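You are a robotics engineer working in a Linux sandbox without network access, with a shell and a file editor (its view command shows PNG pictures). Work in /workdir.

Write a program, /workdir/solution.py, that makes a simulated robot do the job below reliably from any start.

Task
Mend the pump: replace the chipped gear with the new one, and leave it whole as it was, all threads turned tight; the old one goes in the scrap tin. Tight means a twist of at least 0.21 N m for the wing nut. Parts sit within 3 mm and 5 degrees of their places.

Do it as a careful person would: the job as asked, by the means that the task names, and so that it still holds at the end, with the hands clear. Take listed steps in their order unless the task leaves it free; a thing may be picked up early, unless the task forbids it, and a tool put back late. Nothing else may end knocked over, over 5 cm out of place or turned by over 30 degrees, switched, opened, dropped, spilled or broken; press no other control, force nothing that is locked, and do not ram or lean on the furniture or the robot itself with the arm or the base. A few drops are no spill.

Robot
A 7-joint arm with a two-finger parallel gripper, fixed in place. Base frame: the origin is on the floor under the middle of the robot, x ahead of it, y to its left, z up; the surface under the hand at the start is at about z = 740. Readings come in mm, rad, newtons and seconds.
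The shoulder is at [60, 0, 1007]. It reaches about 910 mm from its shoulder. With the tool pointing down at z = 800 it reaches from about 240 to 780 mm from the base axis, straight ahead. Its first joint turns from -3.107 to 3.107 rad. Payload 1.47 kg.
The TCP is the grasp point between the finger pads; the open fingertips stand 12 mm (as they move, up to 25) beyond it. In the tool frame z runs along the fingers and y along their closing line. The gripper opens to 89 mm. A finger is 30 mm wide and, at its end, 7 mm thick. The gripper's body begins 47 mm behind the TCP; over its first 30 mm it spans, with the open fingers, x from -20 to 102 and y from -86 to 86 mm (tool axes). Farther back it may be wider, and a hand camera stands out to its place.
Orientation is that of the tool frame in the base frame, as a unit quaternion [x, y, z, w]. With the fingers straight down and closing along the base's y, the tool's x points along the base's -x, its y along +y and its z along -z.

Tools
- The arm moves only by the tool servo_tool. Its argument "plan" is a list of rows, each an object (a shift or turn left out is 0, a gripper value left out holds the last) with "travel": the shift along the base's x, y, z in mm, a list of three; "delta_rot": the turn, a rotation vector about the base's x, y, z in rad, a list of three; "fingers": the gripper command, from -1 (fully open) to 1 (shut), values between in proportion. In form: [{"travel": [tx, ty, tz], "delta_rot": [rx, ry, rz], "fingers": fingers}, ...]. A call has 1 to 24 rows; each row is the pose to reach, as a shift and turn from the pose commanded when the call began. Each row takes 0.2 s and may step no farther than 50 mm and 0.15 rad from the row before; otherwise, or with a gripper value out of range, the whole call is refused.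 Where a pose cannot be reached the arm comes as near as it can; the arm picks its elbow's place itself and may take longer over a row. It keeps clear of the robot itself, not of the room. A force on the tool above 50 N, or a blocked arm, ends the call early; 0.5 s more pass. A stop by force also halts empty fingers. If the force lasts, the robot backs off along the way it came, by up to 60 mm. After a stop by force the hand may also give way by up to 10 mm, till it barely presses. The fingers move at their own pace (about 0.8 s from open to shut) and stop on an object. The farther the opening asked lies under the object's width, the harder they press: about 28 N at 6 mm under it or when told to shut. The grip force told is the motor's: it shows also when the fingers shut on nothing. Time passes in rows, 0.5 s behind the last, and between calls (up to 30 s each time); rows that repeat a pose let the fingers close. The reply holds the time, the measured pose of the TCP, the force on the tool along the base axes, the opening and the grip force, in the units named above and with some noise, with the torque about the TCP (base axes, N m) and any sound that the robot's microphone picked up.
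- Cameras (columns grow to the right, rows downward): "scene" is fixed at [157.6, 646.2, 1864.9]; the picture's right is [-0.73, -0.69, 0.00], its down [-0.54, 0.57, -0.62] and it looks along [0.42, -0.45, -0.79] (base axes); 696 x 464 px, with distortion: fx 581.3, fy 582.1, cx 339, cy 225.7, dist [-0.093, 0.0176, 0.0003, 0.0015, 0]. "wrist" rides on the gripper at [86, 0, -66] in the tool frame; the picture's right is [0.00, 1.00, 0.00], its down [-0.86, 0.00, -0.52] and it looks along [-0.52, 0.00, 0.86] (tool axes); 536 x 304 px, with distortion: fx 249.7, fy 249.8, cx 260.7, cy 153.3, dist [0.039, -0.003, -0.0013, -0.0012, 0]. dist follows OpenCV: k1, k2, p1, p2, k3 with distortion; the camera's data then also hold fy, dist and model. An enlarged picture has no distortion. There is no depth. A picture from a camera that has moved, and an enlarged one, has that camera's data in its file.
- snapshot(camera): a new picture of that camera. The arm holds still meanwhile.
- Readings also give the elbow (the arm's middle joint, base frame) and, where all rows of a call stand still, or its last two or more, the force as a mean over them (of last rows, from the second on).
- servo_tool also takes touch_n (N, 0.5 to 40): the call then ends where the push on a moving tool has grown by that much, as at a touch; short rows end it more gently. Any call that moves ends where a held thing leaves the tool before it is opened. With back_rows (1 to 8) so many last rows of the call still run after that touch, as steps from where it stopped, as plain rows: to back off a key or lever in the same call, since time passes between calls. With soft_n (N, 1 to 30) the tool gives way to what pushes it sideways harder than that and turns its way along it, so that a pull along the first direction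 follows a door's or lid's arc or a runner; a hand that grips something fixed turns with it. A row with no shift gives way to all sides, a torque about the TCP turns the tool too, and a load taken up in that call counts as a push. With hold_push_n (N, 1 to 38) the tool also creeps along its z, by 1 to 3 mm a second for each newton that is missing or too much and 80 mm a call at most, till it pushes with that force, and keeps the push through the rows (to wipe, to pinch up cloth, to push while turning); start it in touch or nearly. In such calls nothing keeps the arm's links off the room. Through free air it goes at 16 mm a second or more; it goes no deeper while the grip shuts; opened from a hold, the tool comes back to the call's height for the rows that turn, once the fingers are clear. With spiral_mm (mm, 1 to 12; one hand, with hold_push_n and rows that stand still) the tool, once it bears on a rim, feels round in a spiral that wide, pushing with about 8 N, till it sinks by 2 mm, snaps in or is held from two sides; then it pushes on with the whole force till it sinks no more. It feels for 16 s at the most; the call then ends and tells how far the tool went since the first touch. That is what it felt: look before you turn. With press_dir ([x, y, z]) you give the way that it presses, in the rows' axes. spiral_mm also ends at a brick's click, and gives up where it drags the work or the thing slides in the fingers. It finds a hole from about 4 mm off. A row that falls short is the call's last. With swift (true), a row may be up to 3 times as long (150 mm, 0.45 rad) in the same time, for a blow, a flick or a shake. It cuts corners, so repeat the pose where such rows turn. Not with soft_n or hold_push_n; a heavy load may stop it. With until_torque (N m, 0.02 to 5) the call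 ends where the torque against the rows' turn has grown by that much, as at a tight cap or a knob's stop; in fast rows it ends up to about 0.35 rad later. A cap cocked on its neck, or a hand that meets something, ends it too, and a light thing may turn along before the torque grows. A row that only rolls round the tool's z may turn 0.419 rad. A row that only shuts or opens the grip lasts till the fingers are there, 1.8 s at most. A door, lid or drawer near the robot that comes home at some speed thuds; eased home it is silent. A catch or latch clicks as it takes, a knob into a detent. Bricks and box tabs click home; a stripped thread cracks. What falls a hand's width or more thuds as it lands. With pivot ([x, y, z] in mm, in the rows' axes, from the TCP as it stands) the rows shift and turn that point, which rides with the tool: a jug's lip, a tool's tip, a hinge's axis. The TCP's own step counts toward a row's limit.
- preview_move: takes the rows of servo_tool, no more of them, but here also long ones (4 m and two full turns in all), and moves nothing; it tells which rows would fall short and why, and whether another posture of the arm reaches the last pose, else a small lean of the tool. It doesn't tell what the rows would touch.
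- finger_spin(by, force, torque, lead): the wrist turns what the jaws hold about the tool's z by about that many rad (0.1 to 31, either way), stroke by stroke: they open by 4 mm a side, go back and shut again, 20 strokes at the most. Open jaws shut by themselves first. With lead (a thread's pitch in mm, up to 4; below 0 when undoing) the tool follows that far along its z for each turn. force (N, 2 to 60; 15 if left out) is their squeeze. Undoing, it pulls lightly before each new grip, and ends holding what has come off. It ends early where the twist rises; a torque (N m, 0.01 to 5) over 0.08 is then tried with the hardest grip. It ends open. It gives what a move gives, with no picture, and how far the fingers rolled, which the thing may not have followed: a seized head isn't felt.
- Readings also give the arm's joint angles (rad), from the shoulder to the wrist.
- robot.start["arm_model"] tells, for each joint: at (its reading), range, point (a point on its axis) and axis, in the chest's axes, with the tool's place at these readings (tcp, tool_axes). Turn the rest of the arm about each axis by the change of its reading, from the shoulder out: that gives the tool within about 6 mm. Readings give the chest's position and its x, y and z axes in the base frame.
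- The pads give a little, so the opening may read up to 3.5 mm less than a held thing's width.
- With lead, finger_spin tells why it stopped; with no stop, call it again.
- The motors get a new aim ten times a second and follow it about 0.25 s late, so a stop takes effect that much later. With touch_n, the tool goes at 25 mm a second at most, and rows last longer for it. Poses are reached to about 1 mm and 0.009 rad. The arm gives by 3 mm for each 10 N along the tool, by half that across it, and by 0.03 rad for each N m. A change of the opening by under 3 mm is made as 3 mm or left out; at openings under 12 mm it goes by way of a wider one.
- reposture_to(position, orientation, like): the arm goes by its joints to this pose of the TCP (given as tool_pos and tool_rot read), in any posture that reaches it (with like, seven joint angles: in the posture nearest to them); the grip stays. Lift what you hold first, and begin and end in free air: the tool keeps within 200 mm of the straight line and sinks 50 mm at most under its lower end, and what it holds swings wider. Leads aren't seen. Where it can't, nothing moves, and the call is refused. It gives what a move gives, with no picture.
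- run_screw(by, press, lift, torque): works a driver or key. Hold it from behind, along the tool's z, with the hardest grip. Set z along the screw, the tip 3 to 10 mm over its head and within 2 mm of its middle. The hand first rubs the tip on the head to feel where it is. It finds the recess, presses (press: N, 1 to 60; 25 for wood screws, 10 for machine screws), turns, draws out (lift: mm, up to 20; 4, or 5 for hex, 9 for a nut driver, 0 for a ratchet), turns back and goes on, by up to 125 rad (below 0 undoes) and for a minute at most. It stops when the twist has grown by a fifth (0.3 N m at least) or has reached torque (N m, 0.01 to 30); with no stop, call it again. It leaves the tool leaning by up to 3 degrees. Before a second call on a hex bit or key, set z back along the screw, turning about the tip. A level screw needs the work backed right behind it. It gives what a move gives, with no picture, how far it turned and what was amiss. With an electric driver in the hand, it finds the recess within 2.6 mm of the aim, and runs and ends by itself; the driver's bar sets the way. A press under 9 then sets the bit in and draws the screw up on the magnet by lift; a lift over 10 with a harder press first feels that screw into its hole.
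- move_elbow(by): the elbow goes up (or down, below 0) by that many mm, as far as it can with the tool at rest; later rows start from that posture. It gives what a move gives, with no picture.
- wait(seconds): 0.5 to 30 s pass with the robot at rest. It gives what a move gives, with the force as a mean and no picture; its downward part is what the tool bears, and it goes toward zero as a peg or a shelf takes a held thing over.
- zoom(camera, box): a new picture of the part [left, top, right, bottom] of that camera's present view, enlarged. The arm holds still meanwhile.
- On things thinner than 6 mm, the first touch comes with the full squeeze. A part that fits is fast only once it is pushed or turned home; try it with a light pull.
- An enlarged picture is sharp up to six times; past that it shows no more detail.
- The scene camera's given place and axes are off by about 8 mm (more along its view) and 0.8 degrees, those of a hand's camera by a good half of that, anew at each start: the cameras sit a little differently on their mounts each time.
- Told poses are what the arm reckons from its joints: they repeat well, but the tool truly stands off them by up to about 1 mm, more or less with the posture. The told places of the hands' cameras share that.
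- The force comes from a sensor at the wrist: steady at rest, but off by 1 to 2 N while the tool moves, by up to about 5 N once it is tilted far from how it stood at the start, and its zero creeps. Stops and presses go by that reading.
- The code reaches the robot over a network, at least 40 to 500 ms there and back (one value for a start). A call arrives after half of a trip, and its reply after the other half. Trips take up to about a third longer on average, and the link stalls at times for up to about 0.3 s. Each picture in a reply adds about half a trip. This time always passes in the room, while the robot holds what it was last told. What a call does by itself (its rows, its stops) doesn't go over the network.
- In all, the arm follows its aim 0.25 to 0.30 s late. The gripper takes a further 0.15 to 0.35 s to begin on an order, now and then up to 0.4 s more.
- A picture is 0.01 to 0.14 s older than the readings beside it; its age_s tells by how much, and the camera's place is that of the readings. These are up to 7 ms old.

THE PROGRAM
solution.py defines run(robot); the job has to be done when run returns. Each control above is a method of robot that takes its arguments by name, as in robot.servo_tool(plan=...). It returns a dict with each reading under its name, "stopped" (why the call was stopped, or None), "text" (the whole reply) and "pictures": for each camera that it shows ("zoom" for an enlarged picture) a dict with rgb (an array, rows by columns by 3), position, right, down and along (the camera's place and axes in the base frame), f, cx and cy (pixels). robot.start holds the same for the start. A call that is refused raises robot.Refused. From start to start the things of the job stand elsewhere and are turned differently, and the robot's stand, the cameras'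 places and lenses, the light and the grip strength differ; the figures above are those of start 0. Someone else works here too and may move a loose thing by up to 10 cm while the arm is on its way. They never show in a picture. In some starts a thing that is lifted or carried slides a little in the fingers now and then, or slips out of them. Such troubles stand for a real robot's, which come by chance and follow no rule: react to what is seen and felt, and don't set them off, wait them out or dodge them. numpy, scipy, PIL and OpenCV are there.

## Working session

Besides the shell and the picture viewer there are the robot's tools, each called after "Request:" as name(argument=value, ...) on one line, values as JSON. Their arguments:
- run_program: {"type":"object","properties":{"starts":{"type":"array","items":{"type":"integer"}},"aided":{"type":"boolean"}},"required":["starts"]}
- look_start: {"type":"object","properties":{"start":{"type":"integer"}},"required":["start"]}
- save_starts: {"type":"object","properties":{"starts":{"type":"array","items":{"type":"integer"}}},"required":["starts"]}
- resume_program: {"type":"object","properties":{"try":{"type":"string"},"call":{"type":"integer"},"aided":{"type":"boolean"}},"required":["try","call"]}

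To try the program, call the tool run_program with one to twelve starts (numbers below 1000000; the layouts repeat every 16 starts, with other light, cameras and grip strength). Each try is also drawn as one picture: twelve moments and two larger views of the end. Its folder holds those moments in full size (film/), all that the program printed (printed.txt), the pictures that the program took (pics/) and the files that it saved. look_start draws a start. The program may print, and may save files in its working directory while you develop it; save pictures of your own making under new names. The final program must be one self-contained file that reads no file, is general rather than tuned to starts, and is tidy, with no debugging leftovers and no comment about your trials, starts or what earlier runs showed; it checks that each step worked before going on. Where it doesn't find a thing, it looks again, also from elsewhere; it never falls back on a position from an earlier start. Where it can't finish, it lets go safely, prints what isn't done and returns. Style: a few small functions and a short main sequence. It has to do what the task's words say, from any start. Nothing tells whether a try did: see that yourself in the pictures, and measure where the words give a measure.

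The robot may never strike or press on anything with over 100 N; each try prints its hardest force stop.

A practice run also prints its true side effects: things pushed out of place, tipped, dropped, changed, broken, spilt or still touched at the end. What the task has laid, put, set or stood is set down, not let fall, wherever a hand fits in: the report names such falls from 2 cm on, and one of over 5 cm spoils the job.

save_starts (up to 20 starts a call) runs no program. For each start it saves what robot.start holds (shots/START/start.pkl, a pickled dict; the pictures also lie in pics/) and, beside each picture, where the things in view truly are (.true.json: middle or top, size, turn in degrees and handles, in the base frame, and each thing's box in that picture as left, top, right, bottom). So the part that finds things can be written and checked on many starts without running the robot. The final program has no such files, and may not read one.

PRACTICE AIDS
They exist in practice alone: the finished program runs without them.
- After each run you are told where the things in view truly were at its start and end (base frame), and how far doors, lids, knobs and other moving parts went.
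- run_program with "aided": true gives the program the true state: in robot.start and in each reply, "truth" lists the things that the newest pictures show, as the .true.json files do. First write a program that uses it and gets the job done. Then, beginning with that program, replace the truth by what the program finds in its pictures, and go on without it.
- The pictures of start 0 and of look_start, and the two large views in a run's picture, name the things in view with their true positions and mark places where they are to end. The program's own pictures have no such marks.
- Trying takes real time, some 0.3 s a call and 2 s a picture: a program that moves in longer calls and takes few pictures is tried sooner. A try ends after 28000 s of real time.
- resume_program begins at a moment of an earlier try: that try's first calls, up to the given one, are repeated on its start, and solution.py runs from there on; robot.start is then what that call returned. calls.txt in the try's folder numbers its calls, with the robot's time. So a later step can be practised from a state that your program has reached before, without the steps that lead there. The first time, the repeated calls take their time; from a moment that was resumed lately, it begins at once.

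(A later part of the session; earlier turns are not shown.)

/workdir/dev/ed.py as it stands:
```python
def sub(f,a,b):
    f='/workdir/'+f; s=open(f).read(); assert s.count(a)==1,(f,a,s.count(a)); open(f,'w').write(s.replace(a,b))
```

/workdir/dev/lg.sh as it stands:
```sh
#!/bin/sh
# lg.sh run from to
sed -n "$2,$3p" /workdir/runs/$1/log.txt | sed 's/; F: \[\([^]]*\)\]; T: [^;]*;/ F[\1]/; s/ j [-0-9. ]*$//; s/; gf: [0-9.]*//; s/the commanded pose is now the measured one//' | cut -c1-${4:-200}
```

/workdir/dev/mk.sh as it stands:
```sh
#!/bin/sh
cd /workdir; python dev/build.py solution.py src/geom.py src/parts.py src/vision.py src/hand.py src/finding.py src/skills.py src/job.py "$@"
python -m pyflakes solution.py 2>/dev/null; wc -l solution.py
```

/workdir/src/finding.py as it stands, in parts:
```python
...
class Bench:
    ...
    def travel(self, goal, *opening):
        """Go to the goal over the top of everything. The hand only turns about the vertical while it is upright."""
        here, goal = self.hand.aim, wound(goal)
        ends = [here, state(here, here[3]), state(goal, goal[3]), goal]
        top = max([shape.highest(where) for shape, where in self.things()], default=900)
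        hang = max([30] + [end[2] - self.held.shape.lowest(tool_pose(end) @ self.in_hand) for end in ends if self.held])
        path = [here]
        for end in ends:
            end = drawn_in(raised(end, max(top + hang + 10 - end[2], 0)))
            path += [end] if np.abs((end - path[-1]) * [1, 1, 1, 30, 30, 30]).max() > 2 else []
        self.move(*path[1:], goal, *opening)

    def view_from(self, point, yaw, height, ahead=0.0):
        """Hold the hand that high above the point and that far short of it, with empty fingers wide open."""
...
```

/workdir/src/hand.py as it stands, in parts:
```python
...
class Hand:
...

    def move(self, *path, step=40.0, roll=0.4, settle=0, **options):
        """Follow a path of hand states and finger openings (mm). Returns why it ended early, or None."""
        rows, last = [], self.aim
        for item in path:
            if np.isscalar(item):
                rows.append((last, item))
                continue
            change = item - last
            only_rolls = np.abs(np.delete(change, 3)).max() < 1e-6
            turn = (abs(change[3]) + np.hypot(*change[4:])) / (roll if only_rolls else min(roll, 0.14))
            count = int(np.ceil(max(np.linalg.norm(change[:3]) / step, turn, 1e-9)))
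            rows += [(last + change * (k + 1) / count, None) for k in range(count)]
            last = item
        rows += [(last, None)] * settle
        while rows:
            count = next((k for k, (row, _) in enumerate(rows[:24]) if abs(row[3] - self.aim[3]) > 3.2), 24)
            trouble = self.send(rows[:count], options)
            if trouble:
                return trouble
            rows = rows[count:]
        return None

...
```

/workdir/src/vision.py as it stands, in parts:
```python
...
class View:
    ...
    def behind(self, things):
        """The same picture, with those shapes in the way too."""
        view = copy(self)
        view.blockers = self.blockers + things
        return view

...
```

```bash
cd /workdir/dev; export PYTHONDONTWRITEBYTECODE=1; cat > t9.py <<'E'
from ed import sub
sub('src/finding.py','''        self.move(*path[1:], goal, *opening)
''','''        self.move(*path[1:], goal, *opening)
        self.hand.trim()
''')
sub('src/hand.py','''    def move(self, *path, step''','''    def trim(self):
        """In free air: make up for some of the level offset between aim and hand that stops leave behind."""
        self.aim = self.aim + (self.now - self.aim) * [0.5, 0.5, 0, 0, 0, 0]

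    def move(self, *path, step''')
E
python t9.py; ./mk.sh dev/dbg.py
```

```text
1345 solution.py
```

Request:
run_program(starts=[86,87,88,89,90,91,92,93,94,95,96,97], aided=true)

```text
start 86: the program ran to its end; ended at 954 s after 459 calls; force stops 0; side effects: none; picture: runs/022_start86/film.png
truly, at the start (base frame, mm): new gear middle [584.0, -37.0, 774.0], turned 54.0 degrees; pump cover middle [685.0, 230.0, 804.0], turned -90.0 degrees; belt pulley middle [685.0, 248.0, 828.0], turned -90.0 degrees; wing nut middle [685.0, 282.0, 813.0], turned -90.0 degrees; wing nut middle [685.0, 178.0, 813.0], turned -90.0 degrees; yellow shaft cap middle [685.0, 248.0, 851.0], turned -90.0 degrees; tin top [790.0, -20.0, 756.0], turned -90.0 degrees
truly, at the end (base frame, mm): pump cover middle [685.0, 230.0, 804.0], turned -91.0 degrees; belt pulley middle [685.0, 248.0, 828.0], turned -93.0 degrees; wing nut middle [685.0, 282.0, 813.0], turned -129.0 degrees; wing nut middle [684.0, 178.0, 813.0], turned 51.0 degrees; yellow shaft cap middle [685.0, 248.0, 851.0], turned -90.0 degrees; chipped gear middle [773.0, -20.0, 778.0], turned -73.0 degrees; tin top [790.0, -20.0, 756.0], turned -90.0 degrees; pump body middle [684.0, 230.0, 784.0], turned -90.0 degrees; pump parts board middle [725.0, 230.0, 751.0], turned -90.0 degrees
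The pump is mended.

start 87: the program ran to its end; ended at 868 s after 383 calls; force stops 0; side effects: none; picture: runs/022_start87/film.png
truly, at the start (base frame, mm): new gear middle [547.0, 6.0, 761.0], turned 9.0 degrees; pump cover middle [685.0, 230.0, 804.0], turned -90.0 degrees; belt pulley middle [685.0, 248.0, 828.0], turned -90.0 degrees; wing nut middle [685.0, 282.0, 813.0], turned -90.0 degrees; wing nut middle [685.0, 178.0, 813.0], turned -90.0 degrees; yellow shaft cap middle [685.0, 248.0, 851.0], turned -90.0 degrees; tin top [790.0, -20.0, 756.0], turned -90.0 degrees
truly, at the end (base frame, mm): drive gear middle [684.0, 247.0, 809.0], turned -91.0 degrees; new gear middle [547.0, 6.0, 761.0], turned 9.0 degrees; pump cover middle [801.0, 215.0, 762.0], turned -102.0 degrees; belt pulley middle [495.0, 119.0, 754.0], turned -90.0 degrees; wing nut middle [524.0, 359.0, 749.0], turned -90.0 degrees; wing nut middle [625.0, -62.0, 761.0], turned -90.0 degrees; yellow shaft cap middle [524.0, 239.0, 748.0], turned -90.0 degrees; chipped gear middle [684.0, 212.0, 788.0], turned -73.0 degrees; tin top [790.0, -20.0, 756.0], turned -90.0 degrees; pump body middle [684.0, 230.0, 784.0], turned -91.0 degrees; pump parts board middle [725.0, 230.0, 751.0], turned -90.0 degrees; scrap tin middle [790.0, -20.0, 767.0], turned -90.0 degrees; gear pump leaflet middle [997.0, 232.0, 873.0], turned -89.0 degrees
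Setback: the wing nut slipped out of the fingers.
Setback: the wing nut is stuck.
Setback: the wing nut is stuck.
Setback: the wing nut is stuck.
Setback: the cover slipped out of the fingers.
Setback: the hand can't get there with the cover.
Setback: the hand can't get there with the cover.
Setback: the hand can't get there with the cover.
Setback: the hand can't get there with the cover.
Setback: the hand can't get there with the cover.
Setback: the hand can't get there with the cover.
Setback: the hand can't get there with the cover.
Setback: the hand can't get there with the cover.
Setback: the hand can't get there with the cover.
Setback: the hand can't get there with the cover.
Setback: the hand can't get there with the cover.
Setback: the hand can't get there with the cover.
Setback: the hand can't get there with the cover.
Setback: the hand can't get there with the cover.
Setback: the hand can't get there with the cover.
Not done: take off the cover, put the chipped gear in the tin, fit the new gear, fit the cover, fit the wing nut, fit the wing nut, fit the pulley, fit the shaft cap.

start 88: the program ran to its end; ended at 1101 s after 454 calls; force stops 0; side effects: none; picture: runs/022_start88/film.png
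truly, at the start (base frame, mm): new gear middle [539.0, 5.0, 774.0], turned 38.0 degrees; pump cover middle [635.0, 280.0, 804.0], turned -90.0 degrees; belt pulley middle [635.0, 298.0, 828.0], turned -90.0 degrees; wing nut middle [635.0, 332.0, 813.0], turned -90.0 degrees; wing nut middle [635.0, 228.0, 813.0], turned -90.0 degrees; yellow shaft cap middle [635.0, 298.0, 851.0], turned -90.0 degrees; tin top [740.0, 30.0, 756.0], turned -90.0 degrees; pump body middle [635.0, 280.0, 784.0], turned -90.0 degrees; pump parts board middle [675.0, 280.0, 751.0], turned -90.0 degrees
truly, at the end (base frame, mm): pump cover middle [636.0, 280.0, 804.0], turned -90.0 degrees; belt pulley middle [636.0, 298.0, 828.0], turned -89.0 degrees; wing nut middle [635.0, 332.0, 813.0], turned -130.0 degrees; wing nut middle [635.0, 228.0, 813.0], turned 51.0 degrees; yellow shaft cap middle [635.0, 298.0, 851.0], turned -89.0 degrees; chipped gear middle [740.0, 30.0, 778.0], turned -72.0 degrees; tin top [740.0, 30.0, 756.0], turned -90.0 degrees; pump body middle [635.0, 280.0, 784.0], turned -90.0 degrees; pump parts board middle [675.0, 280.0, 751.0], turned -90.0 degrees
The pump is mended.

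start 89: the program ran to its end; ended at 999 s after 462 calls; force stops 0; side effects: none; picture: runs/022_start89/film.png
truly, at the start (base frame, mm): new gear middle [511.0, -129.0, 774.0], turned -90.0 degrees; pump cover middle [585.0, 130.0, 804.0], turned -90.0 degrees; belt pulley middle [585.0, 148.0, 828.0], turned -90.0 degrees; wing nut middle [585.0, 182.0, 813.0], turned -90.0 degrees; wing nut middle [585.0, 78.0, 813.0], turned -90.0 degrees; yellow shaft cap middle [585.0, 148.0, 851.0], turned -90.0 degrees; tin top [690.0, -120.0, 756.0], turned -90.0 degrees; pump body middle [585.0, 130.0, 784.0], turned -90.0 degrees
truly, at the end (base frame, mm): pump cover middle [585.0, 131.0, 804.0], turned -90.0 degrees; belt pulley middle [585.0, 148.0, 828.0], turned -91.0 degrees; wing nut middle [585.0, 182.0, 813.0], turned -161.0 degrees; wing nut middle [585.0, 78.0, 813.0], turned 50.0 degrees; yellow shaft cap middle [585.0, 148.0, 851.0], turned -89.0 degrees; chipped gear middle [690.0, -119.0, 778.0], turned -72.0 degrees; tin top [691.0, -120.0, 756.0], turned -90.0 degrees; pump body middle [585.0, 130.0, 784.0], turned -90.0 degrees; pump parts board middle [625.0, 130.0, 751.0], turned -90.0 degrees; gear pump leaflet middle [895.0, 130.0, 873.0], turned -90.0 degrees
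Setback: the wing nut has moved.
The pump is mended.

start 90: the program ran to its end; ended at 1095 s after 476 calls; force stops 0; side effects: none; picture: runs/022_start90/film.png
truly, at the start (base frame, mm): new gear middle [550.0, -71.0, 774.0], turned -21.0 degrees; pump cover middle [585.0, 180.0, 804.0], turned -90.0 degrees; belt pulley middle [585.0, 198.0, 828.0], turned -90.0 degrees; wing nut middle [585.0, 232.0, 813.0], turned -90.0 degrees; wing nut middle [585.0, 128.0, 813.0], turned -90.0 degrees; yellow shaft cap middle [585.0, 198.0, 851.0], turned -90.0 degrees; tin top [690.0, -70.0, 756.0], turned -90.0 degrees; pump body middle [585.0, 180.0, 784.0], turned -90.0 degrees; pump parts board middle [625.0, 180.0, 751.0], turned -90.0 degrees; scrap tin middle [690.0, -70.0, 767.0], turned -90.0 degrees
truly, at the end (base frame, mm): pump cover middle [585.0, 181.0, 804.0], turned -90.0 degrees; belt pulley middle [585.0, 198.0, 828.0], turned -99.0 degrees; wing nut middle [585.0, 232.0, 813.0], turned -125.0 degrees; wing nut middle [585.0, 128.0, 813.0], turned 54.0 degrees; yellow shaft cap middle [585.0, 198.0, 851.0], turned -90.0 degrees; chipped gear middle [691.0, -69.0, 778.0], turned -73.0 degrees; tin top [690.0, -70.0, 756.0], turned -90.0 degrees; pump body middle [585.0, 180.0, 784.0], turned -90.0 degrees; pump parts board middle [625.0, 180.0, 751.0], turned -90.0 degrees; gear pump leaflet middle [895.0, 180.0, 873.0], turned -90.0 degrees
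Setback: the pulley slipped out of the fingers.
The pump is mended.

start 91: the program ran to its end; ended at 965 s after 474 calls; force stops 0; side effects: none; picture: runs/022_start91/film.png
truly, at the start (base frame, mm): new gear middle [516.0, 150.0, 774.0], turned -112.0 degrees; pump cover middle [585.0, 280.0, 804.0], turned -90.0 degrees; belt pulley middle [585.0, 298.0, 828.0], turned -90.0 degrees; wing nut middle [585.0, 332.0, 813.0], turned -90.0 degrees; wing nut middle [585.0, 228.0, 813.0], turned -90.0 degrees; yellow shaft cap middle [585.0, 298.0, 851.0], turned -90.0 degrees; tin top [575.0, -1.0, 756.0], turned -1.0 degrees; pump body middle [585.0, 280.0, 784.0], turned -90.0 degrees; pump parts board middle [625.0, 280.0, 751.0], turned -90.0 degrees
truly, at the end (base frame, mm): pump cover middle [583.0, 280.0, 804.0], turned -90.0 degrees; belt pulley middle [583.0, 297.0, 828.0], turned -92.0 degrees; wing nut middle [583.0, 331.0, 813.0], turned -128.0 degrees; wing nut middle [583.0, 227.0, 813.0], turned 50.0 degrees; yellow shaft cap middle [583.0, 297.0, 851.0], turned -89.0 degrees; chipped gear middle [574.0, -1.0, 778.0], turned -73.0 degrees; tin top [575.0, -1.0, 756.0], turned -1.0 degrees; pump body middle [583.0, 279.0, 784.0], turned -90.0 degrees; pump parts board middle [625.0, 280.0, 751.0], turned -90.0 degrees; gear pump leaflet middle [898.0, 274.0, 873.0], turned -89.0 degrees
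The pump is mended.

start 92: the program ran to its end; ended at 1007 s after 460 calls; force stops 0; side effects: none; picture: runs/022_start92/film.png
truly, at the start (base frame, mm): new gear middle [590.0, 76.0, 774.0], turned -158.0 degrees; pump cover middle [635.0, 330.0, 804.0], turned -90.0 degrees; belt pulley middle [635.0, 348.0, 828.0], turned -90.0 degrees; wing nut middle [635.0, 382.0, 813.0], turned -90.0 degrees; wing nut middle [635.0, 278.0, 813.0], turned -90.0 degrees; yellow shaft cap middle [635.0, 348.0, 851.0], turned -90.0 degrees; tin top [740.0, 80.0, 756.0], turned -90.0 degrees
truly, at the end (base frame, mm): pump cover middle [635.0, 330.0, 804.0], turned -90.0 degrees; belt pulley middle [635.0, 348.0, 828.0], turned -91.0 degrees; wing nut middle [635.0, 382.0, 813.0], turned -124.0 degrees; wing nut middle [635.0, 278.0, 813.0], turned 56.0 degrees; yellow shaft cap middle [635.0, 348.0, 851.0], turned -88.0 degrees; chipped gear middle [742.0, 82.0, 778.0], turned -73.0 degrees; tin top [740.0, 80.0, 756.0], turned -90.0 degrees; pump body middle [635.0, 330.0, 784.0], turned -90.0 degrees; pump parts board middle [675.0, 330.0, 751.0], turned -90.0 degrees
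Setback: the cover has moved.
The pump is mended.

start 93: the program ran to its end; ended at 1110 s after 486 calls; force stops 0; side effects: none; picture: runs/022_start93/film.png
truly, at the start (base frame, mm): new gear middle [658.0, -43.0, 774.0], turned -100.0 degrees; pump cover middle [735.0, 130.0, 804.0], turned -90.0 degrees; belt pulley middle [735.0, 148.0, 828.0], turned -90.0 degrees; wing nut middle [735.0, 182.0, 813.0], turned -90.0 degrees; wing nut middle [735.0, 78.0, 813.0], turned -90.0 degrees; yellow shaft cap middle [735.0, 148.0, 851.0], turned -90.0 degrees; tin top [840.0, -120.0, 756.0], turned -90.0 degrees
truly, at the end (base frame, mm): pump cover middle [734.0, 130.0, 804.0], turned -90.0 degrees; belt pulley middle [735.0, 148.0, 828.0], turned -91.0 degrees; wing nut middle [734.0, 182.0, 813.0], turned -123.0 degrees; wing nut middle [734.0, 78.0, 813.0], turned 54.0 degrees; yellow shaft cap middle [735.0, 148.0, 851.0], turned -91.0 degrees; chipped gear middle [836.0, -117.0, 777.0], turned -8.0 degrees; tin top [840.0, -120.0, 756.0], turned -90.0 degrees; pump body middle [734.0, 130.0, 784.0], turned -90.0 degrees; pump parts board middle [775.0, 130.0, 751.0], turned -90.0 degrees
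Setback: the fingers missed the wings.
Setback: the fingers missed the wings.
The pump is mended.

start 94: the program ran to its end; ended at 939 s after 463 calls; force stops 0; side effects: none; picture: runs/022_start94/film.png
truly, at the start (base frame, mm): new gear middle [452.0, -38.0, 761.0], turned 100.0 degrees; pump cover middle [585.0, 130.0, 804.0], turned -90.0 degrees; belt pulley middle [585.0, 148.0, 828.0], turned -90.0 degrees; wing nut middle [585.0, 182.0, 813.0], turned -90.0 degrees; wing nut middle [585.0, 78.0, 813.0], turned -90.0 degrees; yellow shaft cap middle [585.0, 148.0, 851.0], turned -90.0 degrees; tin top [690.0, -120.0, 756.0], turned -90.0 degrees; pump body middle [585.0, 130.0, 784.0], turned -90.0 degrees; pump parts board middle [625.0, 130.0, 751.0], turned -90.0 degrees; scrap tin middle [690.0, -120.0, 767.0], turned -90.0 degrees
truly, at the end (base frame, mm): pump cover middle [585.0, 129.0, 804.0], turned -90.0 degrees; belt pulley middle [585.0, 147.0, 828.0], turned -90.0 degrees; wing nut middle [585.0, 181.0, 813.0], turned -127.0 degrees; wing nut middle [584.0, 77.0, 813.0], turned -124.0 degrees; yellow shaft cap middle [584.0, 147.0, 851.0], turned -89.0 degrees; chipped gear middle [689.0, -119.0, 778.0], turned -73.0 degrees; tin top [690.0, -120.0, 756.0], turned -90.0 degrees; pump body middle [584.0, 129.0, 784.0], turned -91.0 degrees; pump parts board middle [625.0, 130.0, 751.0], turned -90.0 degrees; gear pump leaflet middle [895.0, 130.0, 873.0], turned -90.0 degrees
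The pump is mended.

start 95: the program ran to its end; ended at 1006 s after 473 calls; force stops 0; side effects: none; picture: runs/022_start95/film.png
truly, at the start (base frame, mm): new gear middle [531.0, 35.0, 773.0], turned -4.0 degrees; pump cover middle [585.0, 280.0, 804.0], turned -90.0 degrees; belt pulley middle [585.0, 298.0, 828.0], turned -90.0 degrees; wing nut middle [585.0, 332.0, 813.0], turned -90.0 degrees; wing nut middle [585.0, 228.0, 813.0], turned -90.0 degrees; yellow shaft cap middle [585.0, 298.0, 851.0], turned -90.0 degrees; tin top [690.0, 30.0, 756.0], turned -90.0 degrees
truly, at the end (base frame, mm): pump cover middle [586.0, 281.0, 804.0], turned -90.0 degrees; belt pulley middle [586.0, 299.0, 828.0], turned -91.0 degrees; wing nut middle [586.0, 333.0, 813.0], turned -129.0 degrees; wing nut middle [586.0, 229.0, 813.0], turned 55.0 degrees; yellow shaft cap middle [586.0, 299.0, 851.0], turned -88.0 degrees; chipped gear middle [690.0, 30.0, 778.0], turned -73.0 degrees; tin top [691.0, 31.0, 756.0], turned -90.0 degrees; pump body middle [586.0, 281.0, 784.0], turned -90.0 degrees; pump parts board middle [626.0, 281.0, 751.0], turned -90.0 degrees; gear pump leaflet middle [895.0, 280.0, 873.0], turned -90.0 degrees
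The pump is mended.

start 96: the program ran to its end; ended at 1082 s after 482 calls; force stops 0; side effects: none; picture: runs/022_start96/film.png
truly, at the start (base frame, mm): new gear middle [545.0, -81.0, 774.0], turned -129.0 degrees; pump cover middle [585.0, 180.0, 804.0], turned -90.0 degrees; belt pulley middle [585.0, 198.0, 828.0], turned -90.0 degrees; wing nut middle [585.0, 232.0, 813.0], turned -90.0 degrees; wing nut middle [585.0, 128.0, 813.0], turned -90.0 degrees; yellow shaft cap middle [585.0, 198.0, 851.0], turned -90.0 degrees; tin top [690.0, -70.0, 756.0], turned -90.0 degrees; pump body middle [585.0, 180.0, 784.0], turned -90.0 degrees; pump parts board middle [625.0, 180.0, 751.0], turned -90.0 degrees; scrap tin middle [690.0, -70.0, 767.0], turned -90.0 degrees
truly, at the end (base frame, mm): pump cover middle [585.0, 180.0, 804.0], turned -90.0 degrees; belt pulley middle [585.0, 198.0, 828.0], turned -89.0 degrees; wing nut middle [585.0, 233.0, 813.0], turned -125.0 degrees; wing nut middle [585.0, 129.0, 813.0], turned 51.0 degrees; yellow shaft cap middle [585.0, 198.0, 851.0], turned -89.0 degrees; chipped gear middle [691.0, -69.0, 778.0], turned -73.0 degrees; tin top [690.0, -69.0, 756.0], turned -90.0 degrees; pump body middle [585.0, 181.0, 784.0], turned -90.0 degrees; pump parts board middle [625.0, 181.0, 751.0], turned -90.0 degrees; gear pump leaflet middle [893.0, 167.0, 873.0], turned -90.0 degrees
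Setback: the cover slipped out of the fingers.
The pump is mended.

start 97: the program ran to its end; ended at 1049 s after 495 calls; force stops 0; side effects: none; picture: runs/022_start97/film.png
truly, at the start (base frame, mm): new gear middle [553.0, 68.0, 773.0], turned 121.0 degrees; pump cover middle [635.0, 230.0, 804.0], turned -90.0 degrees; belt pulley middle [635.0, 248.0, 828.0], turned -90.0 degrees; wing nut middle [635.0, 282.0, 813.0], turned -90.0 degrees; wing nut middle [635.0, 178.0, 813.0], turned -90.0 degrees; yellow shaft cap middle [635.0, 248.0, 851.0], turned -90.0 degrees; tin top [740.0, -20.0, 756.0], turned -90.0 degrees; pump body middle [635.0, 230.0, 784.0], turned -90.0 degrees; pump parts board middle [675.0, 230.0, 751.0], turned -90.0 degrees
truly, at the end (base frame, mm): pump cover middle [634.0, 230.0, 804.0], turned -90.0 degrees; belt pulley middle [634.0, 248.0, 828.0], turned -89.0 degrees; wing nut middle [635.0, 282.0, 813.0], turned -125.0 degrees; wing nut middle [634.0, 178.0, 813.0], turned 54.0 degrees; yellow shaft cap middle [634.0, 248.0, 851.0], turned -91.0 degrees; chipped gear middle [741.0, -19.0, 778.0], turned -73.0 degrees; tin top [740.0, -20.0, 756.0], turned -90.0 degrees; pump body middle [634.0, 230.0, 784.0], turned -90.0 degrees; pump parts board middle [675.0, 230.0, 751.0], turned -90.0 degrees; gear pump leaflet middle [948.0, 263.0, 873.0], turned -89.0 degrees
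Setback: the wing nut slipped out of the fingers.
The pump is mended.
```

```bash
cd /workdir; grep -n '=====\|^!!' runs/022_start87/log.txt | head -30; dev/lg.sh 022_start87 120 420 200 | grep -v 'RECOG 0.[01]\|zoom\|OFF' | tail -n +40 | head -190
```

```text
2:===== calibrate
36:===== survey
82:===== take_off shaft cap
107:===== take_off pulley
131:===== take_off wing nut
195:===== take_off wing nut
250:!! Setback: the wing nut slipped out of the fingers.
310:!! Setback: the wing nut is stuck.
331:!! Setback: the wing nut is stuck.
353:!! Setback: the wing nut is stuck.
382:===== take_off cover
404:!! Setback: the cover slipped out of the fingers.
432:!! Setback: the hand can't get there with the cover.
443:!! Setback: the hand can't get there with the cover.
453:!! Setback: the hand can't get there with the cover.
464:!! Setback: the hand can't get there with the cover.
474:!! Setback: the hand can't get there with the cover.
485:!! Setback: the hand can't get there with the cover.
495:!! Setback: the hand can't get there with the cover.
506:!! Setback: the hand can't get there with the cover.
516:!! Setback: the hand can't get there with the cover.
527:!! Setback: the hand can't get there with the cover.
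537:!! Setback: the hand can't get there with the cover.
548:!! Setback: the hand can't get there with the cover.
558:!! Setback: the hand can't get there with the cover.
569:!! Setback: the hand can't get there with the cover.
579:!! Setback: the hand can't get there with the cover.
580:===== free_hand
583:!! Not done: take off the cover, put the chipped gear in the tin, fit the new gear, fit the cover, fit the wing nut, fit the wing nut, fit the pulley, fit the shaft cap.
#116   257.7; p: [685.2, 281.4, 844.0] F[4.8, -0.8, -3.6] gap: 3.2 yaw -56 lean 0
#117   258.9; p: [685.2, 281.4, 844.0] F[2.6, -1.5, 0.4] gap: 3.2 yaw -56 lean 0
#118   264.2; p: [684.3, 283.0, 844.4] F[-1.1, 1.5, 0.6] gap: 3.2 yaw 124 lean 0
#119   266.7; p: [685.5, 281.0, 844.6] F[0.4, -0.9, 1.7] gap: 3.2 yaw -56 lean 0
#120   268.0; p: [685.5, 281.0, 844.6] F[3.8, -0.4, -1.5] gap: 3.2 yaw -56 lean 0
#121   269.1; p: [685.5, 281.1, 844.6] F[2.4, -0.9, 1.0] gap: 3.2 yaw -56 lean 0
#122   273.8; p: [684.5, 282.3, 844.9] F[-0.3, 0.1, 0.4] gap: 3.2 yaw 124 lean 0
#123   276.3; p: [685.0, 281.9, 845.3] F[-0.7, 0.3, 1.7] gap: 3.2 yaw -416 lean 0
#124   277.6; p: [685.0, 281.9, 845.3] F[3.1, 0.2, -1.8] gap: 3.2 yaw -56 lean 0
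#125   278.8; p: [685.0, 281.9, 845.3] F[0.5, -0.4, 1.7] gap: 3.2 yaw -56 lean 0
#126   283.4; p: [684.8, 282.1, 844.6] F[-0.9, -0.4, 0.2] gap: 3.2 yaw 124 lean 0
#127   285.9; p: [684.7, 282.1, 845.0] F[-0.1, -0.2, 0.3] gap: 3.2 yaw -56 lean 0
#128   287.2; p: [684.7, 282.1, 845.1] F[2.0, 0.7, -5.6] gap: 3.2 yaw -56 lean 0
#129   288.4; p: [684.7, 282.1, 845.0] F[-1.1, -0.7, 0.2] gap: 3.2 yaw -56 lean 0
#130   293.0; p: [684.8, 282.2, 845.6] F[-0.7, -0.3, 0.7] gap: 3.2 yaw 124 lean 0
#131   295.5; p: [684.9, 282.2, 846.0] F[0.4, 0.0, 0.2] gap: 3.2 yaw -56 lean 0
#132   296.8; p: [684.9, 282.1, 849.2] F[0.4, 0.3, 0.2] gap: 3.2 yaw -56 lean 0
#133   297.9; p: [685.2, 282.2, 846.0] F[0.2, 0.1, 1.0] gap: 3.2 yaw -56 lean 0
#134  {'touch_n': 12} 299.6; p: [685.2, 282.6, 865.8] F[0.1, 0.2, 0.1] gap: 3.2 yaw -56 lean 0
#135   301.6; p: [684.5, 281.8, 889.9] F[0.2, 0.2, 0.2] gap: 3.2 yaw -56 lean 0
    INHAND [ 0.3  0.3 36.7] pitch 0.0 wing nut at [684.6 282.1 862.2] yaw 123.3 tilt 0.3 | err [ 0.6  0.1 -0.8] yaw -56.0 tilt 0
    SPOT [524. 358. 747.] 0.0s
#137   305.6; p: [524.4, 358.1, 829.5] F[-0.1, 0.1, 0.1] gap: 3.2 yaw -90 lean 0
#138   306.9; p: [524.0, 357.9, 802.3] F[0.5, 0.4, -0.1] gap: 3.2 yaw -90 lean 0
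#139  {'touch_n': 3} 310.1; p: [524.1, 358.4, 776.1] F[0.2, 0.4, 0.7] gap: 3.2; stopped in row 12: touch; online yaw -90 lean 0
#140   312.2; p: [523.8, 358.0, 811.5] F[0.2, 0.4, 0.5] gap: 18.9 yaw -90 lean 0
===== take_off wing nut
#141   317.4; p: [684.0, 229.9, 906.5] F[0.4, 0.3, 0.1] gap: 88.3 yaw 0 lean 0
    REFINE1f 0.50 pump at [684.5 230.2 783.4] yaw 90.2 tilt 0.0 | err [-0.5  0.2 -0.6] yaw -90.0 tilt 0
    PUMP pump at [684.5 230.2 783.4] yaw 90.2 tilt 0.0 | err [-0.5  0.2 -0.6] yaw -90.0 tilt 0 [-0.   3.5 -2.2] gear 0.0
#143   323.6; p: [684.6, 195.4, 945.2] F[0.0, 0.4, 0.3] gap: 88.3 yaw 177 lean 0
#144   326.9; p: [684.9, 178.3, 962.6] F[0.2, 0.3, 0.1] gap: 88.3 yaw -270 lean 0
    REFINE1f 0.62 wing nut at [684.8 177.9 812.4] yaw 90.3 tilt 0.0 | err [-0.2 -0.1 -0.6] yaw -90.0 tilt 0
#146   330.3; p: [684.6, 178.2, 910.8] F[0.5, 0.1, 0.0] gap: 18.9 yaw -270 lean 0
#147   331.6; p: [685.0, 177.7, 875.3] F[0.3, 0.3, 0.1] gap: 18.9 yaw -270 lean 0
    REFINE2f 0.59 wing nut at [684.8 178.3 812.4] yaw 90.5 tilt 0.0 | err [-0.2  0.3 -0.6] yaw -90.0 tilt 0
#149   333.5; p: [685.0, 178.4, 865.2] F[0.3, 0.3, 0.3] gap: 18.9 yaw -270 lean 0
#150  {'touch_n': 5} 335.6; p: [684.6, 178.4, 840.9] F[0.3, 0.2, 0.1] gap: 18.9 yaw -270 lean 0
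#151   337.1; p: [684.7, 178.3, 841.1] F[0.8, 0.6, 0.1] gap: 3.2 yaw -270 lean 0
#152   339.6; p: [684.7, 177.7, 841.5] F[0.4, 0.8, 0.1] gap: 3.2 yaw -447 lean 0
#153   340.7; p: [684.9, 177.8, 841.5] F[0.5, -0.3, 0.1] gap: 3.2 yaw -64 lean 0
#154   345.4; p: [684.8, 178.1, 841.4] F[0.1, 0.1, 0.4] gap: 3.2 yaw -244 lean 0
#155   348.1; p: [684.8, 177.8, 841.8] F[0.1, -0.2, 0.6] gap: 3.2 yaw -424 lean 0
#156   352.8; p: [684.9, 177.9, 841.6] F[0.4, 0.3, 0.4] gap: 3.2 yaw -244 lean 0
#157   355.3; p: [684.7, 178.0, 842.0] F[-0.2, 0.0, 2.6] gap: 3.2 yaw -64 lean 0
#158   360.0; p: [684.8, 177.9, 841.3] F[0.1, 0.2, 0.4] gap: 3.2 yaw -244 lean 0
#159   362.5; p: [684.8, 177.9, 841.8] F[0.5, 0.6, 0.3] gap: 3.2 yaw -424 lean 0
#160   367.3; p: [684.9, 178.4, 841.7] F[-0.1, 0.3, 0.1] gap: 3.2 yaw -244 lean 0
#161   369.8; p: [684.8, 177.8, 842.0] F[1.3, -1.1, 0.4] gap: 3.2 yaw -424 lean 0
#162   374.6; p: [684.5, 178.5, 842.3] F[-0.5, 0.1, 0.5] gap: 3.2 yaw -244 lean 0
#163   377.3; p: [685.0, 177.7, 842.8] F[0.6, -2.2, 1.6] gap: 3.2 yaw -424 lean 0
#164   382.1; p: [684.6, 178.5, 842.5] F[-0.2, 0.2, -0.2] gap: 3.2 yaw -244 lean 0
#165   384.6; p: [685.1, 177.6, 842.8] F[1.8, -1.0, 0.3] gap: 3.2 yaw -424 lean 0
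#166   389.4; p: [685.0, 177.9, 843.1] F[0.3, 0.1, 0.3] gap: 3.2 yaw 116 lean 0
#167   391.9; p: [684.7, 178.3, 843.6] F[0.4, 0.1, 0.7] gap: 3.2 yaw -424 lean 0
#168   393.2; p: [684.6, 178.3, 843.6] F[1.9, 0.6, -4.0] gap: 3.2 yaw -65 lean 0
#169   394.4; p: [684.7, 178.3, 843.6] F[-0.4, -0.1, 0.2] gap: 3.2 yaw -65 lean 0
#170   399.2; p: [684.7, 178.4, 843.2] F[-0.1, -0.1, 0.7] gap: 3.2 yaw 116 lean 0
#171   401.7; p: [684.9, 177.8, 843.6] F[0.4, 0.1, 0.1] gap: 3.2 yaw -424 lean 0
#172   403.0; p: [684.9, 177.8, 843.7] F[2.6, 0.8, -4.7] gap: 3.2 yaw -64 lean 0
#173   404.1; p: [684.9, 177.8, 843.7] F[-0.1, 0.0, 0.0] gap: 3.2 yaw -64 lean 0
#174   409.1; p: [684.5, 178.7, 843.8] F[-0.4, 0.4, 0.4] gap: 3.2 yaw -244 lean 0
#175   411.6; p: [684.9, 177.4, 844.2] F[1.3, -1.2, 0.3] gap: 3.2 yaw -424 lean 0
#176   412.9; p: [684.9, 177.5, 844.2] F[4.2, -0.9, -3.9] gap: 3.2 yaw -64 lean 0
#177   414.1; p: [684.9, 177.5, 844.2] F[1.8, -1.6, 0.3] gap: 3.2 yaw -64 lean 0
#178   418.8; p: [684.6, 178.2, 844.9] F[-0.3, 0.3, 0.1] gap: 3.2 yaw -244 lean 0
#179   421.3; p: [685.2, 177.8, 845.4] F[0.8, -1.2, 1.9] gap: 3.2 yaw -424 lean 0
#180   422.6; p: [685.2, 177.8, 845.4] F[3.9, -0.8, -1.5] gap: 3.2 yaw -64 lean 0
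#181   423.8; p: [685.2, 177.8, 845.4] F[2.2, -1.3, 1.3] gap: 3.2 yaw -64 lean 0
#182   428.1; p: [684.7, 177.9, 844.8] F[-1.3, 0.0, 0.1] gap: 3.2 yaw -244 lean 0
#183   430.6; p: [684.5, 178.2, 845.3] F[0.2, 0.2, 0.2] gap: 3.2 yaw -424 lean 0
#184   431.9; p: [684.8, 178.2, 848.6] F[0.1, 0.2, 0.1] gap: 3.2 yaw -65 lean 0
#185   433.1; p: [684.8, 178.2, 845.2] F[0.0, 0.2, 0.7] gap: 3.2 yaw -65 lean 0
#186  {'touch_n': 12} 434.9; p: [684.8, 178.2, 865.7] F[0.1, 0.2, 0.2] gap: 0.0; stopped in row 4: the held thing left the tool;  yaw -65 lean 0
!! Setback: the wing nut slipped out of the fingers.
#187   437.1; p: [685.1, 178.5, 906.2] F[0.5, 0.2, 0.4] gap: 16.0 yaw -65 lean 0
#188   439.9; p: [684.6, 230.3, 907.0] F[0.0, 0.5, 0.0] gap: 88.8 yaw -51 lean 0
    REFINE1f 0.46 pump at [684.3 230.4 783.4] yaw 90.1 tilt 0.0 | err [-0.7  0.4 -0.6] yaw -90.0 tilt 0
    PUMP pump at [684.3 230.4 783.4] yaw 90.1 tilt 0.0 | err [-0.7  0.4 -0.6] yaw -90.0 tilt 0 [-0.   3.5 -2.2] gear 0.0
#190   443.1; p: [614.6, 180.0, 1007.2] F[-0.1, 0.6, -0.1] gap: 88.8 yaw -1 lean 0
    RECOG 0.45 wing nut [684. 178. 803.] [(0.45, 0), (0.45, 0), (0.45, 0), (0.21, 119)] 1.0s wing nut at [686.3 178.6 814.9] yaw 115.6 tilt 0.0 | err [ 1.3  0.6 -4.1] yaw -64.0 tilt 0
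    RECOG 0.29 wing nut [684. 190. 761.] [(0.29, 0), (0.18, 175), (0.15, 119), (0.11, 177)] 0.8s wing nut at [709.8 179.1 769.4] yaw 141.5 tilt 0.0 | err [ 24.8   1.1 -49.6] yaw -64.0 tilt 0
    RECOG 0.45 wing nut [684. 200. 803.] [(0.45, 0), (0.45, 0), (0.45, 0), (0.16, 45)] 1.0s wing nut at [686.2 178.6 815. ] yaw 115.7 tilt 0.0 | err [ 1.2  0.6 -4. ] yaw -64.0 tilt 0
    RECOG 0.26 wing nut [684. 260. 803.] [(0.26, 48), (0.25, 176), (0.24, 179), (0.23, 47)] 1.0s 
    RECOG 0.20 wing nut [684. 270. 761.] [(0.2, 179), (0.2, 119), (0.15, 172), (0.13, 178)] 0.7s 
    RECOG 0.26 wing nut [904.  96. 747.] [(0.26, 84), (0.21, 86), (0.15, 48), (0.13, 39)] 0.9s 
    RECOG 0.30 wing nut [916. 100. 747.] [(0.3, 176), (0.29, 176), (0.23, 177), (0.22, 89)] 0.9s wing nut at [954.8 103.9 756.3] yaw -9.5 tilt 176.3 | err [269.8 -74.1 -62.7] yaw -64.0 tilt 0
#208   472.2; p: [654.1, 178.5, 983.9] F[0.5, 0.4, 0.4] gap: 88.8 yaw -177 lean 0
#209   476.9; p: [686.5, 178.4, 965.1] F[0.4, 0.3, 0.2] gap: 88.8 yaw -322 lean 0
    REFINE1 0.60 wing nut at [684.9 178.3 817.8] yaw 115.9 tilt 0.0 | err [-0.1  0.3 -1.2] yaw -64.0 tilt 0
    RECOG 0.60 wing nut [686. 179. 806.] [(0.6, 0), (0.6, 0), (0.2, 51), (0.19, 46)] 1.0s wing nut at [684.9 178.3 817.8] yaw 115.9 tilt 0.0 | err [-0.1  0.3 -1.2] yaw -64.0 tilt 0
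    REFINE1 0.16 wing nut at [684.8 178.1 828.1] yaw 137.3 tilt 178.1 | err [-0.2  0.1  9.1] yaw -64.0 tilt 0
#211   483.1; p: [684.8, 178.5, 914.1] F[0.5, 0.3, 0.2] gap: 19.5 yaw -244 lean 0
#212   484.4; p: [684.5, 177.9, 878.4] F[-0.1, 0.2, -0.4] gap: 19.5 yaw -244 lean 0
    REFINE2 0.56 wing nut at [684.7 178.2 818.6] yaw 115.7 tilt 0.0 | err [-0.3  0.2 -0.4] yaw -64.0 tilt 0
    RECOG 0.59 wing nut [685. 178. 809.] [(0.59, 0), (0.59, 0), (0.47, 176), (0.41, 178)] 0.9s wing nut at [684.3 178.9 817.2] yaw 115.7 tilt 0.0 | err [-0.7  0.9 -1.8] yaw -64.0 tilt 0
    REFINE1 0.21 wing nut at [685.4 178.6 826.4] yaw -104.1 tilt 178.2 | err [0.4 0.6 7.4] yaw -64.0 tilt 0
#214   487.3; p: [684.6, 177.4, 869.7] F[0.1, 0.7, 0.7] gap: 19.5 yaw -244 lean 0
#215  {'touch_n': 5} 489.4; p: [684.9, 177.7, 845.2] F[0.2, 0.4, 0.4] gap: 19.5 yaw -244 lean 0
#216   491.1; p: [685.0, 177.6, 845.5] F[0.2, 0.1, 0.4] gap: 3.2 yaw -244 lean 0
#217   492.6; p: [685.4, 177.7, 849.3] F[0.1, 0.4, 0.4] gap: 3.2 yaw -244 lean 0
#218   493.8; p: [684.7, 177.7, 845.7] F[-0.2, 0.3, 1.1] gap: 3.2 yaw -244 lean 0
#219  {'touch_n': 12} 495.3; p: [684.1, 177.6, 845.3] F[0.9, 0.0, 0.1] gap: 3.2; stopped in row 3: touch; online yaw -244 lean 0
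#220  {'touch_n': 20} 496.4; p: [684.1, 177.6, 845.3] F[0.4, 0.1, -0.7] gap: 3.2 yaw -244 lean 0
#221   498.5; p: [684.4, 177.8, 881.9] F[0.5, 0.2, 0.1] gap: 18.9 yaw -244 lean 0
!! Setback: the wing nut is stuck.
#222   501.4; p: [684.5, 177.8, 921.3] F[0.2, 0.6, 0.8] gap: 34.7 yaw -244 lean 0
#223   506.0; p: [684.2, 229.7, 906.2] F[0.3, 0.3, 0.5] gap: 88.3 yaw -308 lean 0
    REFINE1f 0.54 pump at [684.2 229.6 783.4] yaw 89.8 tilt 0.0 | err [ 0.2 -0.4 -0.6] yaw -90.0 tilt 0
    PUMP pump at [684.2 229.6 783.4] yaw 89.8 tilt 0.0 | err [ 0.2 -0.4 -0.6] yaw -90.0 tilt 0 [-0.   3.5 -2.2] gear 0.0
#225   510.2; p: [684.2, 177.8, 968.2] F[0.2, 0.5, 0.4] gap: 88.3 yaw -218 lean 0
    REFINE1f 0.58 wing nut at [684.3 177.9 818.2] yaw 116.1 tilt 0.0 | err [ 0.3 -0.1 -0.8] yaw -64.0 tilt 0
#227   514.0; p: [683.7, 177.8, 914.5] F[0.2, 0.5, 0.4] gap: 19.2 yaw -244 lean 0
#228   515.3; p: [684.1, 177.3, 879.1] F[0.3, 0.6, 0.3] gap: 19.2 yaw -244 lean 0
    REFINE2f 0.58 wing nut at [683.9 178.4 818.2] yaw 116.2 tilt 0.0 | err [-0.1  0.4 -0.8] yaw -64.0 tilt 0
#230   517.2; p: [683.8, 178.4, 869.2] F[0.0, 0.4, 0.7] gap: 19.2 yaw -244 lean 0
#231  {'touch_n': 5} 519.3; p: [684.4, 178.0, 845.5] F[0.3, 0.2, 0.8] gap: 19.2 yaw -244 lean 0
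#232   520.8; p: [684.2, 177.8, 845.7] F[-0.6, -0.4, 0.8] gap: 3.2 yaw -244 lean 0
#233   522.3; p: [684.2, 177.9, 848.8] F[0.6, 0.2, 0.2] gap: 3.2 yaw -244 lean 0
#234   523.4; p: [684.1, 178.0, 845.7] F[0.4, 0.6, 0.8] gap: 3.2 yaw -244 lean 0
#235  {'touch_n': 12} 524.9; p: [683.8, 177.9, 845.6] F[0.9, 0.8, 0.3] gap: 3.2; stopped in row 3: touch; online yaw -244 lean 0
#236  {'touch_n': 20} 526.0; p: [683.9, 177.9, 845.6] F[0.3, 0.6, 0.3] gap: 3.2 yaw -244 lean 0
#237   528.1; p: [684.0, 178.5, 881.5] F[0.4, 0.6, 0.3] gap: 18.9 yaw -244 lean 0
!! Setback: the wing nut is stuck.
#238   530.8; p: [683.3, 178.6, 920.1] F[0.3, 0.9, 0.9] gap: 34.7 yaw -244 lean 0
#239   535.6; p: [683.8, 229.4, 907.2] F[0.5, 0.7, 0.5] gap: 88.8 yaw -180 lean 0
    REFINE1f 0.54 pump at [684.4 229.8 783.4] yaw 89.4 tilt 0.0 | err [ 0.4 -0.2 -0.6] yaw -91.0 tilt 0
    PUMP pump at [684.4 229.8 783.4] yaw 89.4 tilt 0.0 | err [ 0.4 -0.2 -0.6] yaw -91.0 tilt 0 [-0.   3.5 -2.2] gear 0.0
#241   539.8; p: [684.1, 177.6, 968.2] F[0.6, 0.7, 0.3] gap: 88.8 yaw -90 lean 0
    REFINE1f 0.65 wing nut at [683.9 177.9 818.1] yaw 116.2 tilt 0.0 | err [-0.1 -0.1 -0.9] yaw -64.0 tilt 0
#243   543.6; p: [683.9, 178.0, 914.7] F[0.4, 0.3, 0.5] gap: 19.5 yaw -64 lean 0
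#244   545.5; p: [684.3, 178.1, 880.5] F[0.4, 0.9, 0.2] gap: 19.5 yaw -64 lean 0
    REFINE2f 0.65 wing nut at [684.  177.6 818.1] yaw 116.1 tilt 0.0 | err [ 0.  -0.4 -0.9] yaw -64.0 tilt 0
#246   547.4; p: [684.0, 177.4, 870.5] F[0.6, 0.5, 0.5] gap: 19.5 yaw -64 lean 0
#247  {'touch_n': 5} 550.3; p: [683.9, 178.3, 845.5] F[0.6, 0.7, 0.4] gap: 19.5 yaw -64 lean 0
#248   552.0; p: [683.6, 178.0, 845.5] F[-1.2, 0.0, 0.6] gap: 3.2 yaw -64 lean 0
#249   553.5; p: [683.9, 178.2, 848.9] F[0.4, 0.7, 0.3] gap: 3.2 yaw -64 lean 0
#250   554.6; p: [683.8, 178.1, 845.3] F[-0.7, 0.2, 0.7] gap: 3.2 yaw -64 lean 0
#251  {'touch_n': 12} 556.2; p: [683.5, 178.0, 845.2] F[0.9, 0.8, -1.3] gap: 3.2; stopped in row 3: touch; online yaw -64 lean 0
#252  {'touch_n': 20} 557.3; p: [683.5, 178.0, 845.2] F[0.3, 1.2, -1.3] gap: 3.2 yaw -64 lean 0
#253   559.4; p: [683.3, 178.2, 881.5] F[0.3, 0.4, 0.3] gap: 18.9 yaw -64 lean 0
!! Setback: the wing nut is stuck.
#254   561.3; p: [683.3, 177.5, 921.4] F[0.0, 0.9, -0.2] gap: 34.7 yaw -64 lean 0
#255   565.1; p: [684.5, 230.0, 907.2] F[0.5, 0.5, 0.4] gap: 88.8 yaw -0 lean 0
    REFINE1f 0.53 pump at [683.6 229.7 783.4] yaw 89.5 tilt 0.0 | err [-0.4 -0.3 -0.6] yaw -91.0 tilt 0
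    PUMP pump at [683.6 229.7 783.4] yaw 89.5 tilt 0.0 | err [-0.4 -0.3 -0.6] yaw -91.0 tilt 0 [-0.   3.5 -2.2] gear 0.0
#257   571.3; p: [683.6, 195.3, 948.8] F[0.5, 0.9, 0.1] gap: 88.8 yaw 177 lean 0
#258   574.8; p: [683.9, 177.8, 968.4] F[0.4, 0.9, 0.0] gap: 88.8 yaw -270 lean 0
    REFINE1f 0.65 wing nut at [683.4 177.8 818. ] yaw 116.5 tilt 0.0 | err [-0.6 -0.2 -1. ] yaw -64.0 tilt 0
#260   578.8; p: [683.5, 177.8, 914.3] F[0.6, 0.8, 0.4] gap: 19.5 yaw -243 lean 0
#261   580.7; p: [684.6, 177.9, 881.3] F[0.6, 0.6, 0.3] gap: 19.5 yaw -243 lean 0
    REFINE2f 0.57 wing nut at [683.1 178.3 818. ] yaw 116.5 tilt 0.0 | err [-0.9  0.3 -1. ] yaw -64.0 tilt 0
#263   583.3; p: [683.1, 178.3, 869.6] F[0.6, 0.9, -0.1] gap: 19.5 yaw -243 lean 0
#264  {'touch_n': 5} 585.4; p: [682.9, 177.9, 845.7] F[0.5, 0.7, 0.0] gap: 19.5 yaw -243 lean 0
#265   587.1; p: [683.0, 178.0, 845.9] F[1.0, 1.0, 0.1] gap: 3.2 yaw -244 lean 0
#266   588.5; p: [683.3, 178.1, 849.2] F[0.3, 0.7, 0.0] gap: 3.2 yaw -243 lean 0
#267   589.6; p: [683.2, 178.2, 846.2] F[0.6, 0.8, 0.7] gap: 3.2 yaw -243 lean 0
#268  {'touch_n': 12} 591.3; p: [683.2, 178.3, 865.2] F[0.5, 0.7, -0.2] gap: 3.2 yaw -243 lean 0
#269   592.6; p: [682.9, 178.4, 891.2] F[0.6, 0.9, 0.0] gap: 3.2 yaw -243 lean 0
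    INHAND [ 0.2 -0.1 37. ] pitch 0.0 wing nut at [683.1 178.3 863.2] yaw 116.8 tilt 0.2 | err [ 0.1  0.3 -0.8] yaw -63.0 tilt 0
    SPOT [624. -62. 747.] 0.0s
#271   596.2; p: [624.1, -61.9, 830.1] F[0.3, 0.3, 0.0] gap: 3.2 yaw -270 lean 0
#272   597.5; p: [624.4, -61.3, 802.8] F[0.8, 0.6, -0.1] gap: 3.2 yaw -270 lean 0
#273  {'touch_n': 3} 599.9; p: [624.6, -61.4, 787.9] F[0.3, 0.6, 0.2] gap: 3.2; stopped in row 7: touch; online yaw -270 lean 0
#274   602.0; p: [623.9, -61.3, 823.3] F[0.8, 0.5, 0.0] gap: 18.9 yaw -270 lean 0
===== take_off cover
#275   607.8; p: [662.8, 126.9, 901.5] F[0.3, 0.4, -0.2] gap: 18.9 yaw -96 lean 0
#276   612.5; p: [684.1, 230.6, 906.9] F[0.6, 0.6, -0.1] gap: 88.8 yaw -0 lean 0
    REFINE1f 0.50 pump at [683.8 229.9 783.4] yaw 89.6 tilt 0.0 | err [-0.2 -0.1 -0.6] yaw -91.0 tilt 0
    PUMP pump at [683.8 229.9 783.4] yaw 89.6 tilt 0.0 | err [-0.2 -0.1 -0.6] yaw -91.0 tilt 0 [-0.   3.5 -2.2] gear 0.0
#278   616.7; p: [684.0, 229.8, 953.6] F[0.9, 0.6, 0.0] gap: 88.8 yaw -90 lean 0
    REFINE1f 0.52 cover at [684.2 229.8 803.4] yaw 89.6 tilt 0.0 | err [ 0.2 -0.2 -0.6] yaw -91.0 tilt 0
#280   620.0; p: [684.0, 229.6, 890.7] F[0.5, 0.3, -0.3] gap: 73.9 yaw -90 lean 0
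#281   621.9; p: [684.2, 229.8, 856.1] F[0.6, 0.2, 0.2] gap: 73.9 yaw -90 lean 0
    REFINE2f 0.50 cover at [684.1 229.9 803.4] yaw 89.4 tilt 0.0 | err [ 0.1 -0.1 -0.6] yaw -91.0 tilt 0
#283   624.0; p: [684.0, 230.3, 845.7] F[0.9, 0.4, 0.0] gap: 73.9 yaw -90 lean 0
#284  {'touch_n': 5} 627.2; p: [683.7, 229.4, 817.4] F[0.9, 0.2, 0.1] gap: 73.9 yaw -90 lean 0
#285   629.4; p: [683.7, 229.4, 817.5] F[0.5, 0.2, 0.8] gap: 57.9 yaw -90 lean 0
#286  {'touch_n': 12} 633.2; p: [683.8, 230.2, 883.7] F[0.6, 0.6, -1.6] gap: 57.9 yaw -90 lean 0
#287   634.4; p: [683.3, 230.4, 909.3] F[0.7, 0.4, -1.3] gap: 57.9 yaw -90 lean 0
    INHAND [ 0.5  0.  24.1] pitch 0.0 cover at [683.4 230.9 895.2] yaw 89.4 tilt 0.2 | err [-36.6   0.9  69.2] yaw -105.0 tilt 126
    SPOT [434. -82. 747.] 0.0s
#289   636.3; p: [678.0, 222.0, 907.9] F[0.7, 0.4, 0.1] gap: 0.0; stopped in row 1: the held thing left the tool;  yaw -90 lean 0
!! Setback: the cover slipped out of the fingers.
#290   638.4; p: [677.8, 222.7, 949.0] F[0.9, 0.4, 0.4] gap: 16.0 yaw -90 lean 0
#291   641.6; p: [684.0, 230.1, 906.7] F[0.6, 0.5, -0.1] gap: 88.8 yaw -52 lean 0
    REFINE1f 0.48 pump at [683.5 230.  783.4] yaw 89.5 tilt 0.0 | err [-0.5  0.  -0.6] yaw -91.0 tilt 0
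    PUMP pump at [683.5 230.  783.4] yaw 89.5 tilt 0.0 | err [-0.5  0.  -0.6] yaw -91.0 tilt 0 [-0.   3.5 -2.2] gear 17.6
#293   644.8; p: [608.1, 219.4, 1007.6] F[0.7, 0.5, -0.2] gap: 88.8 yaw 3 lean 0
    RECOG 0.26 cover [683. 230. 793.] [(0.26, 0), (0.2, 0), (0.16, 11), (0.15, 0)] 0.8s 
```

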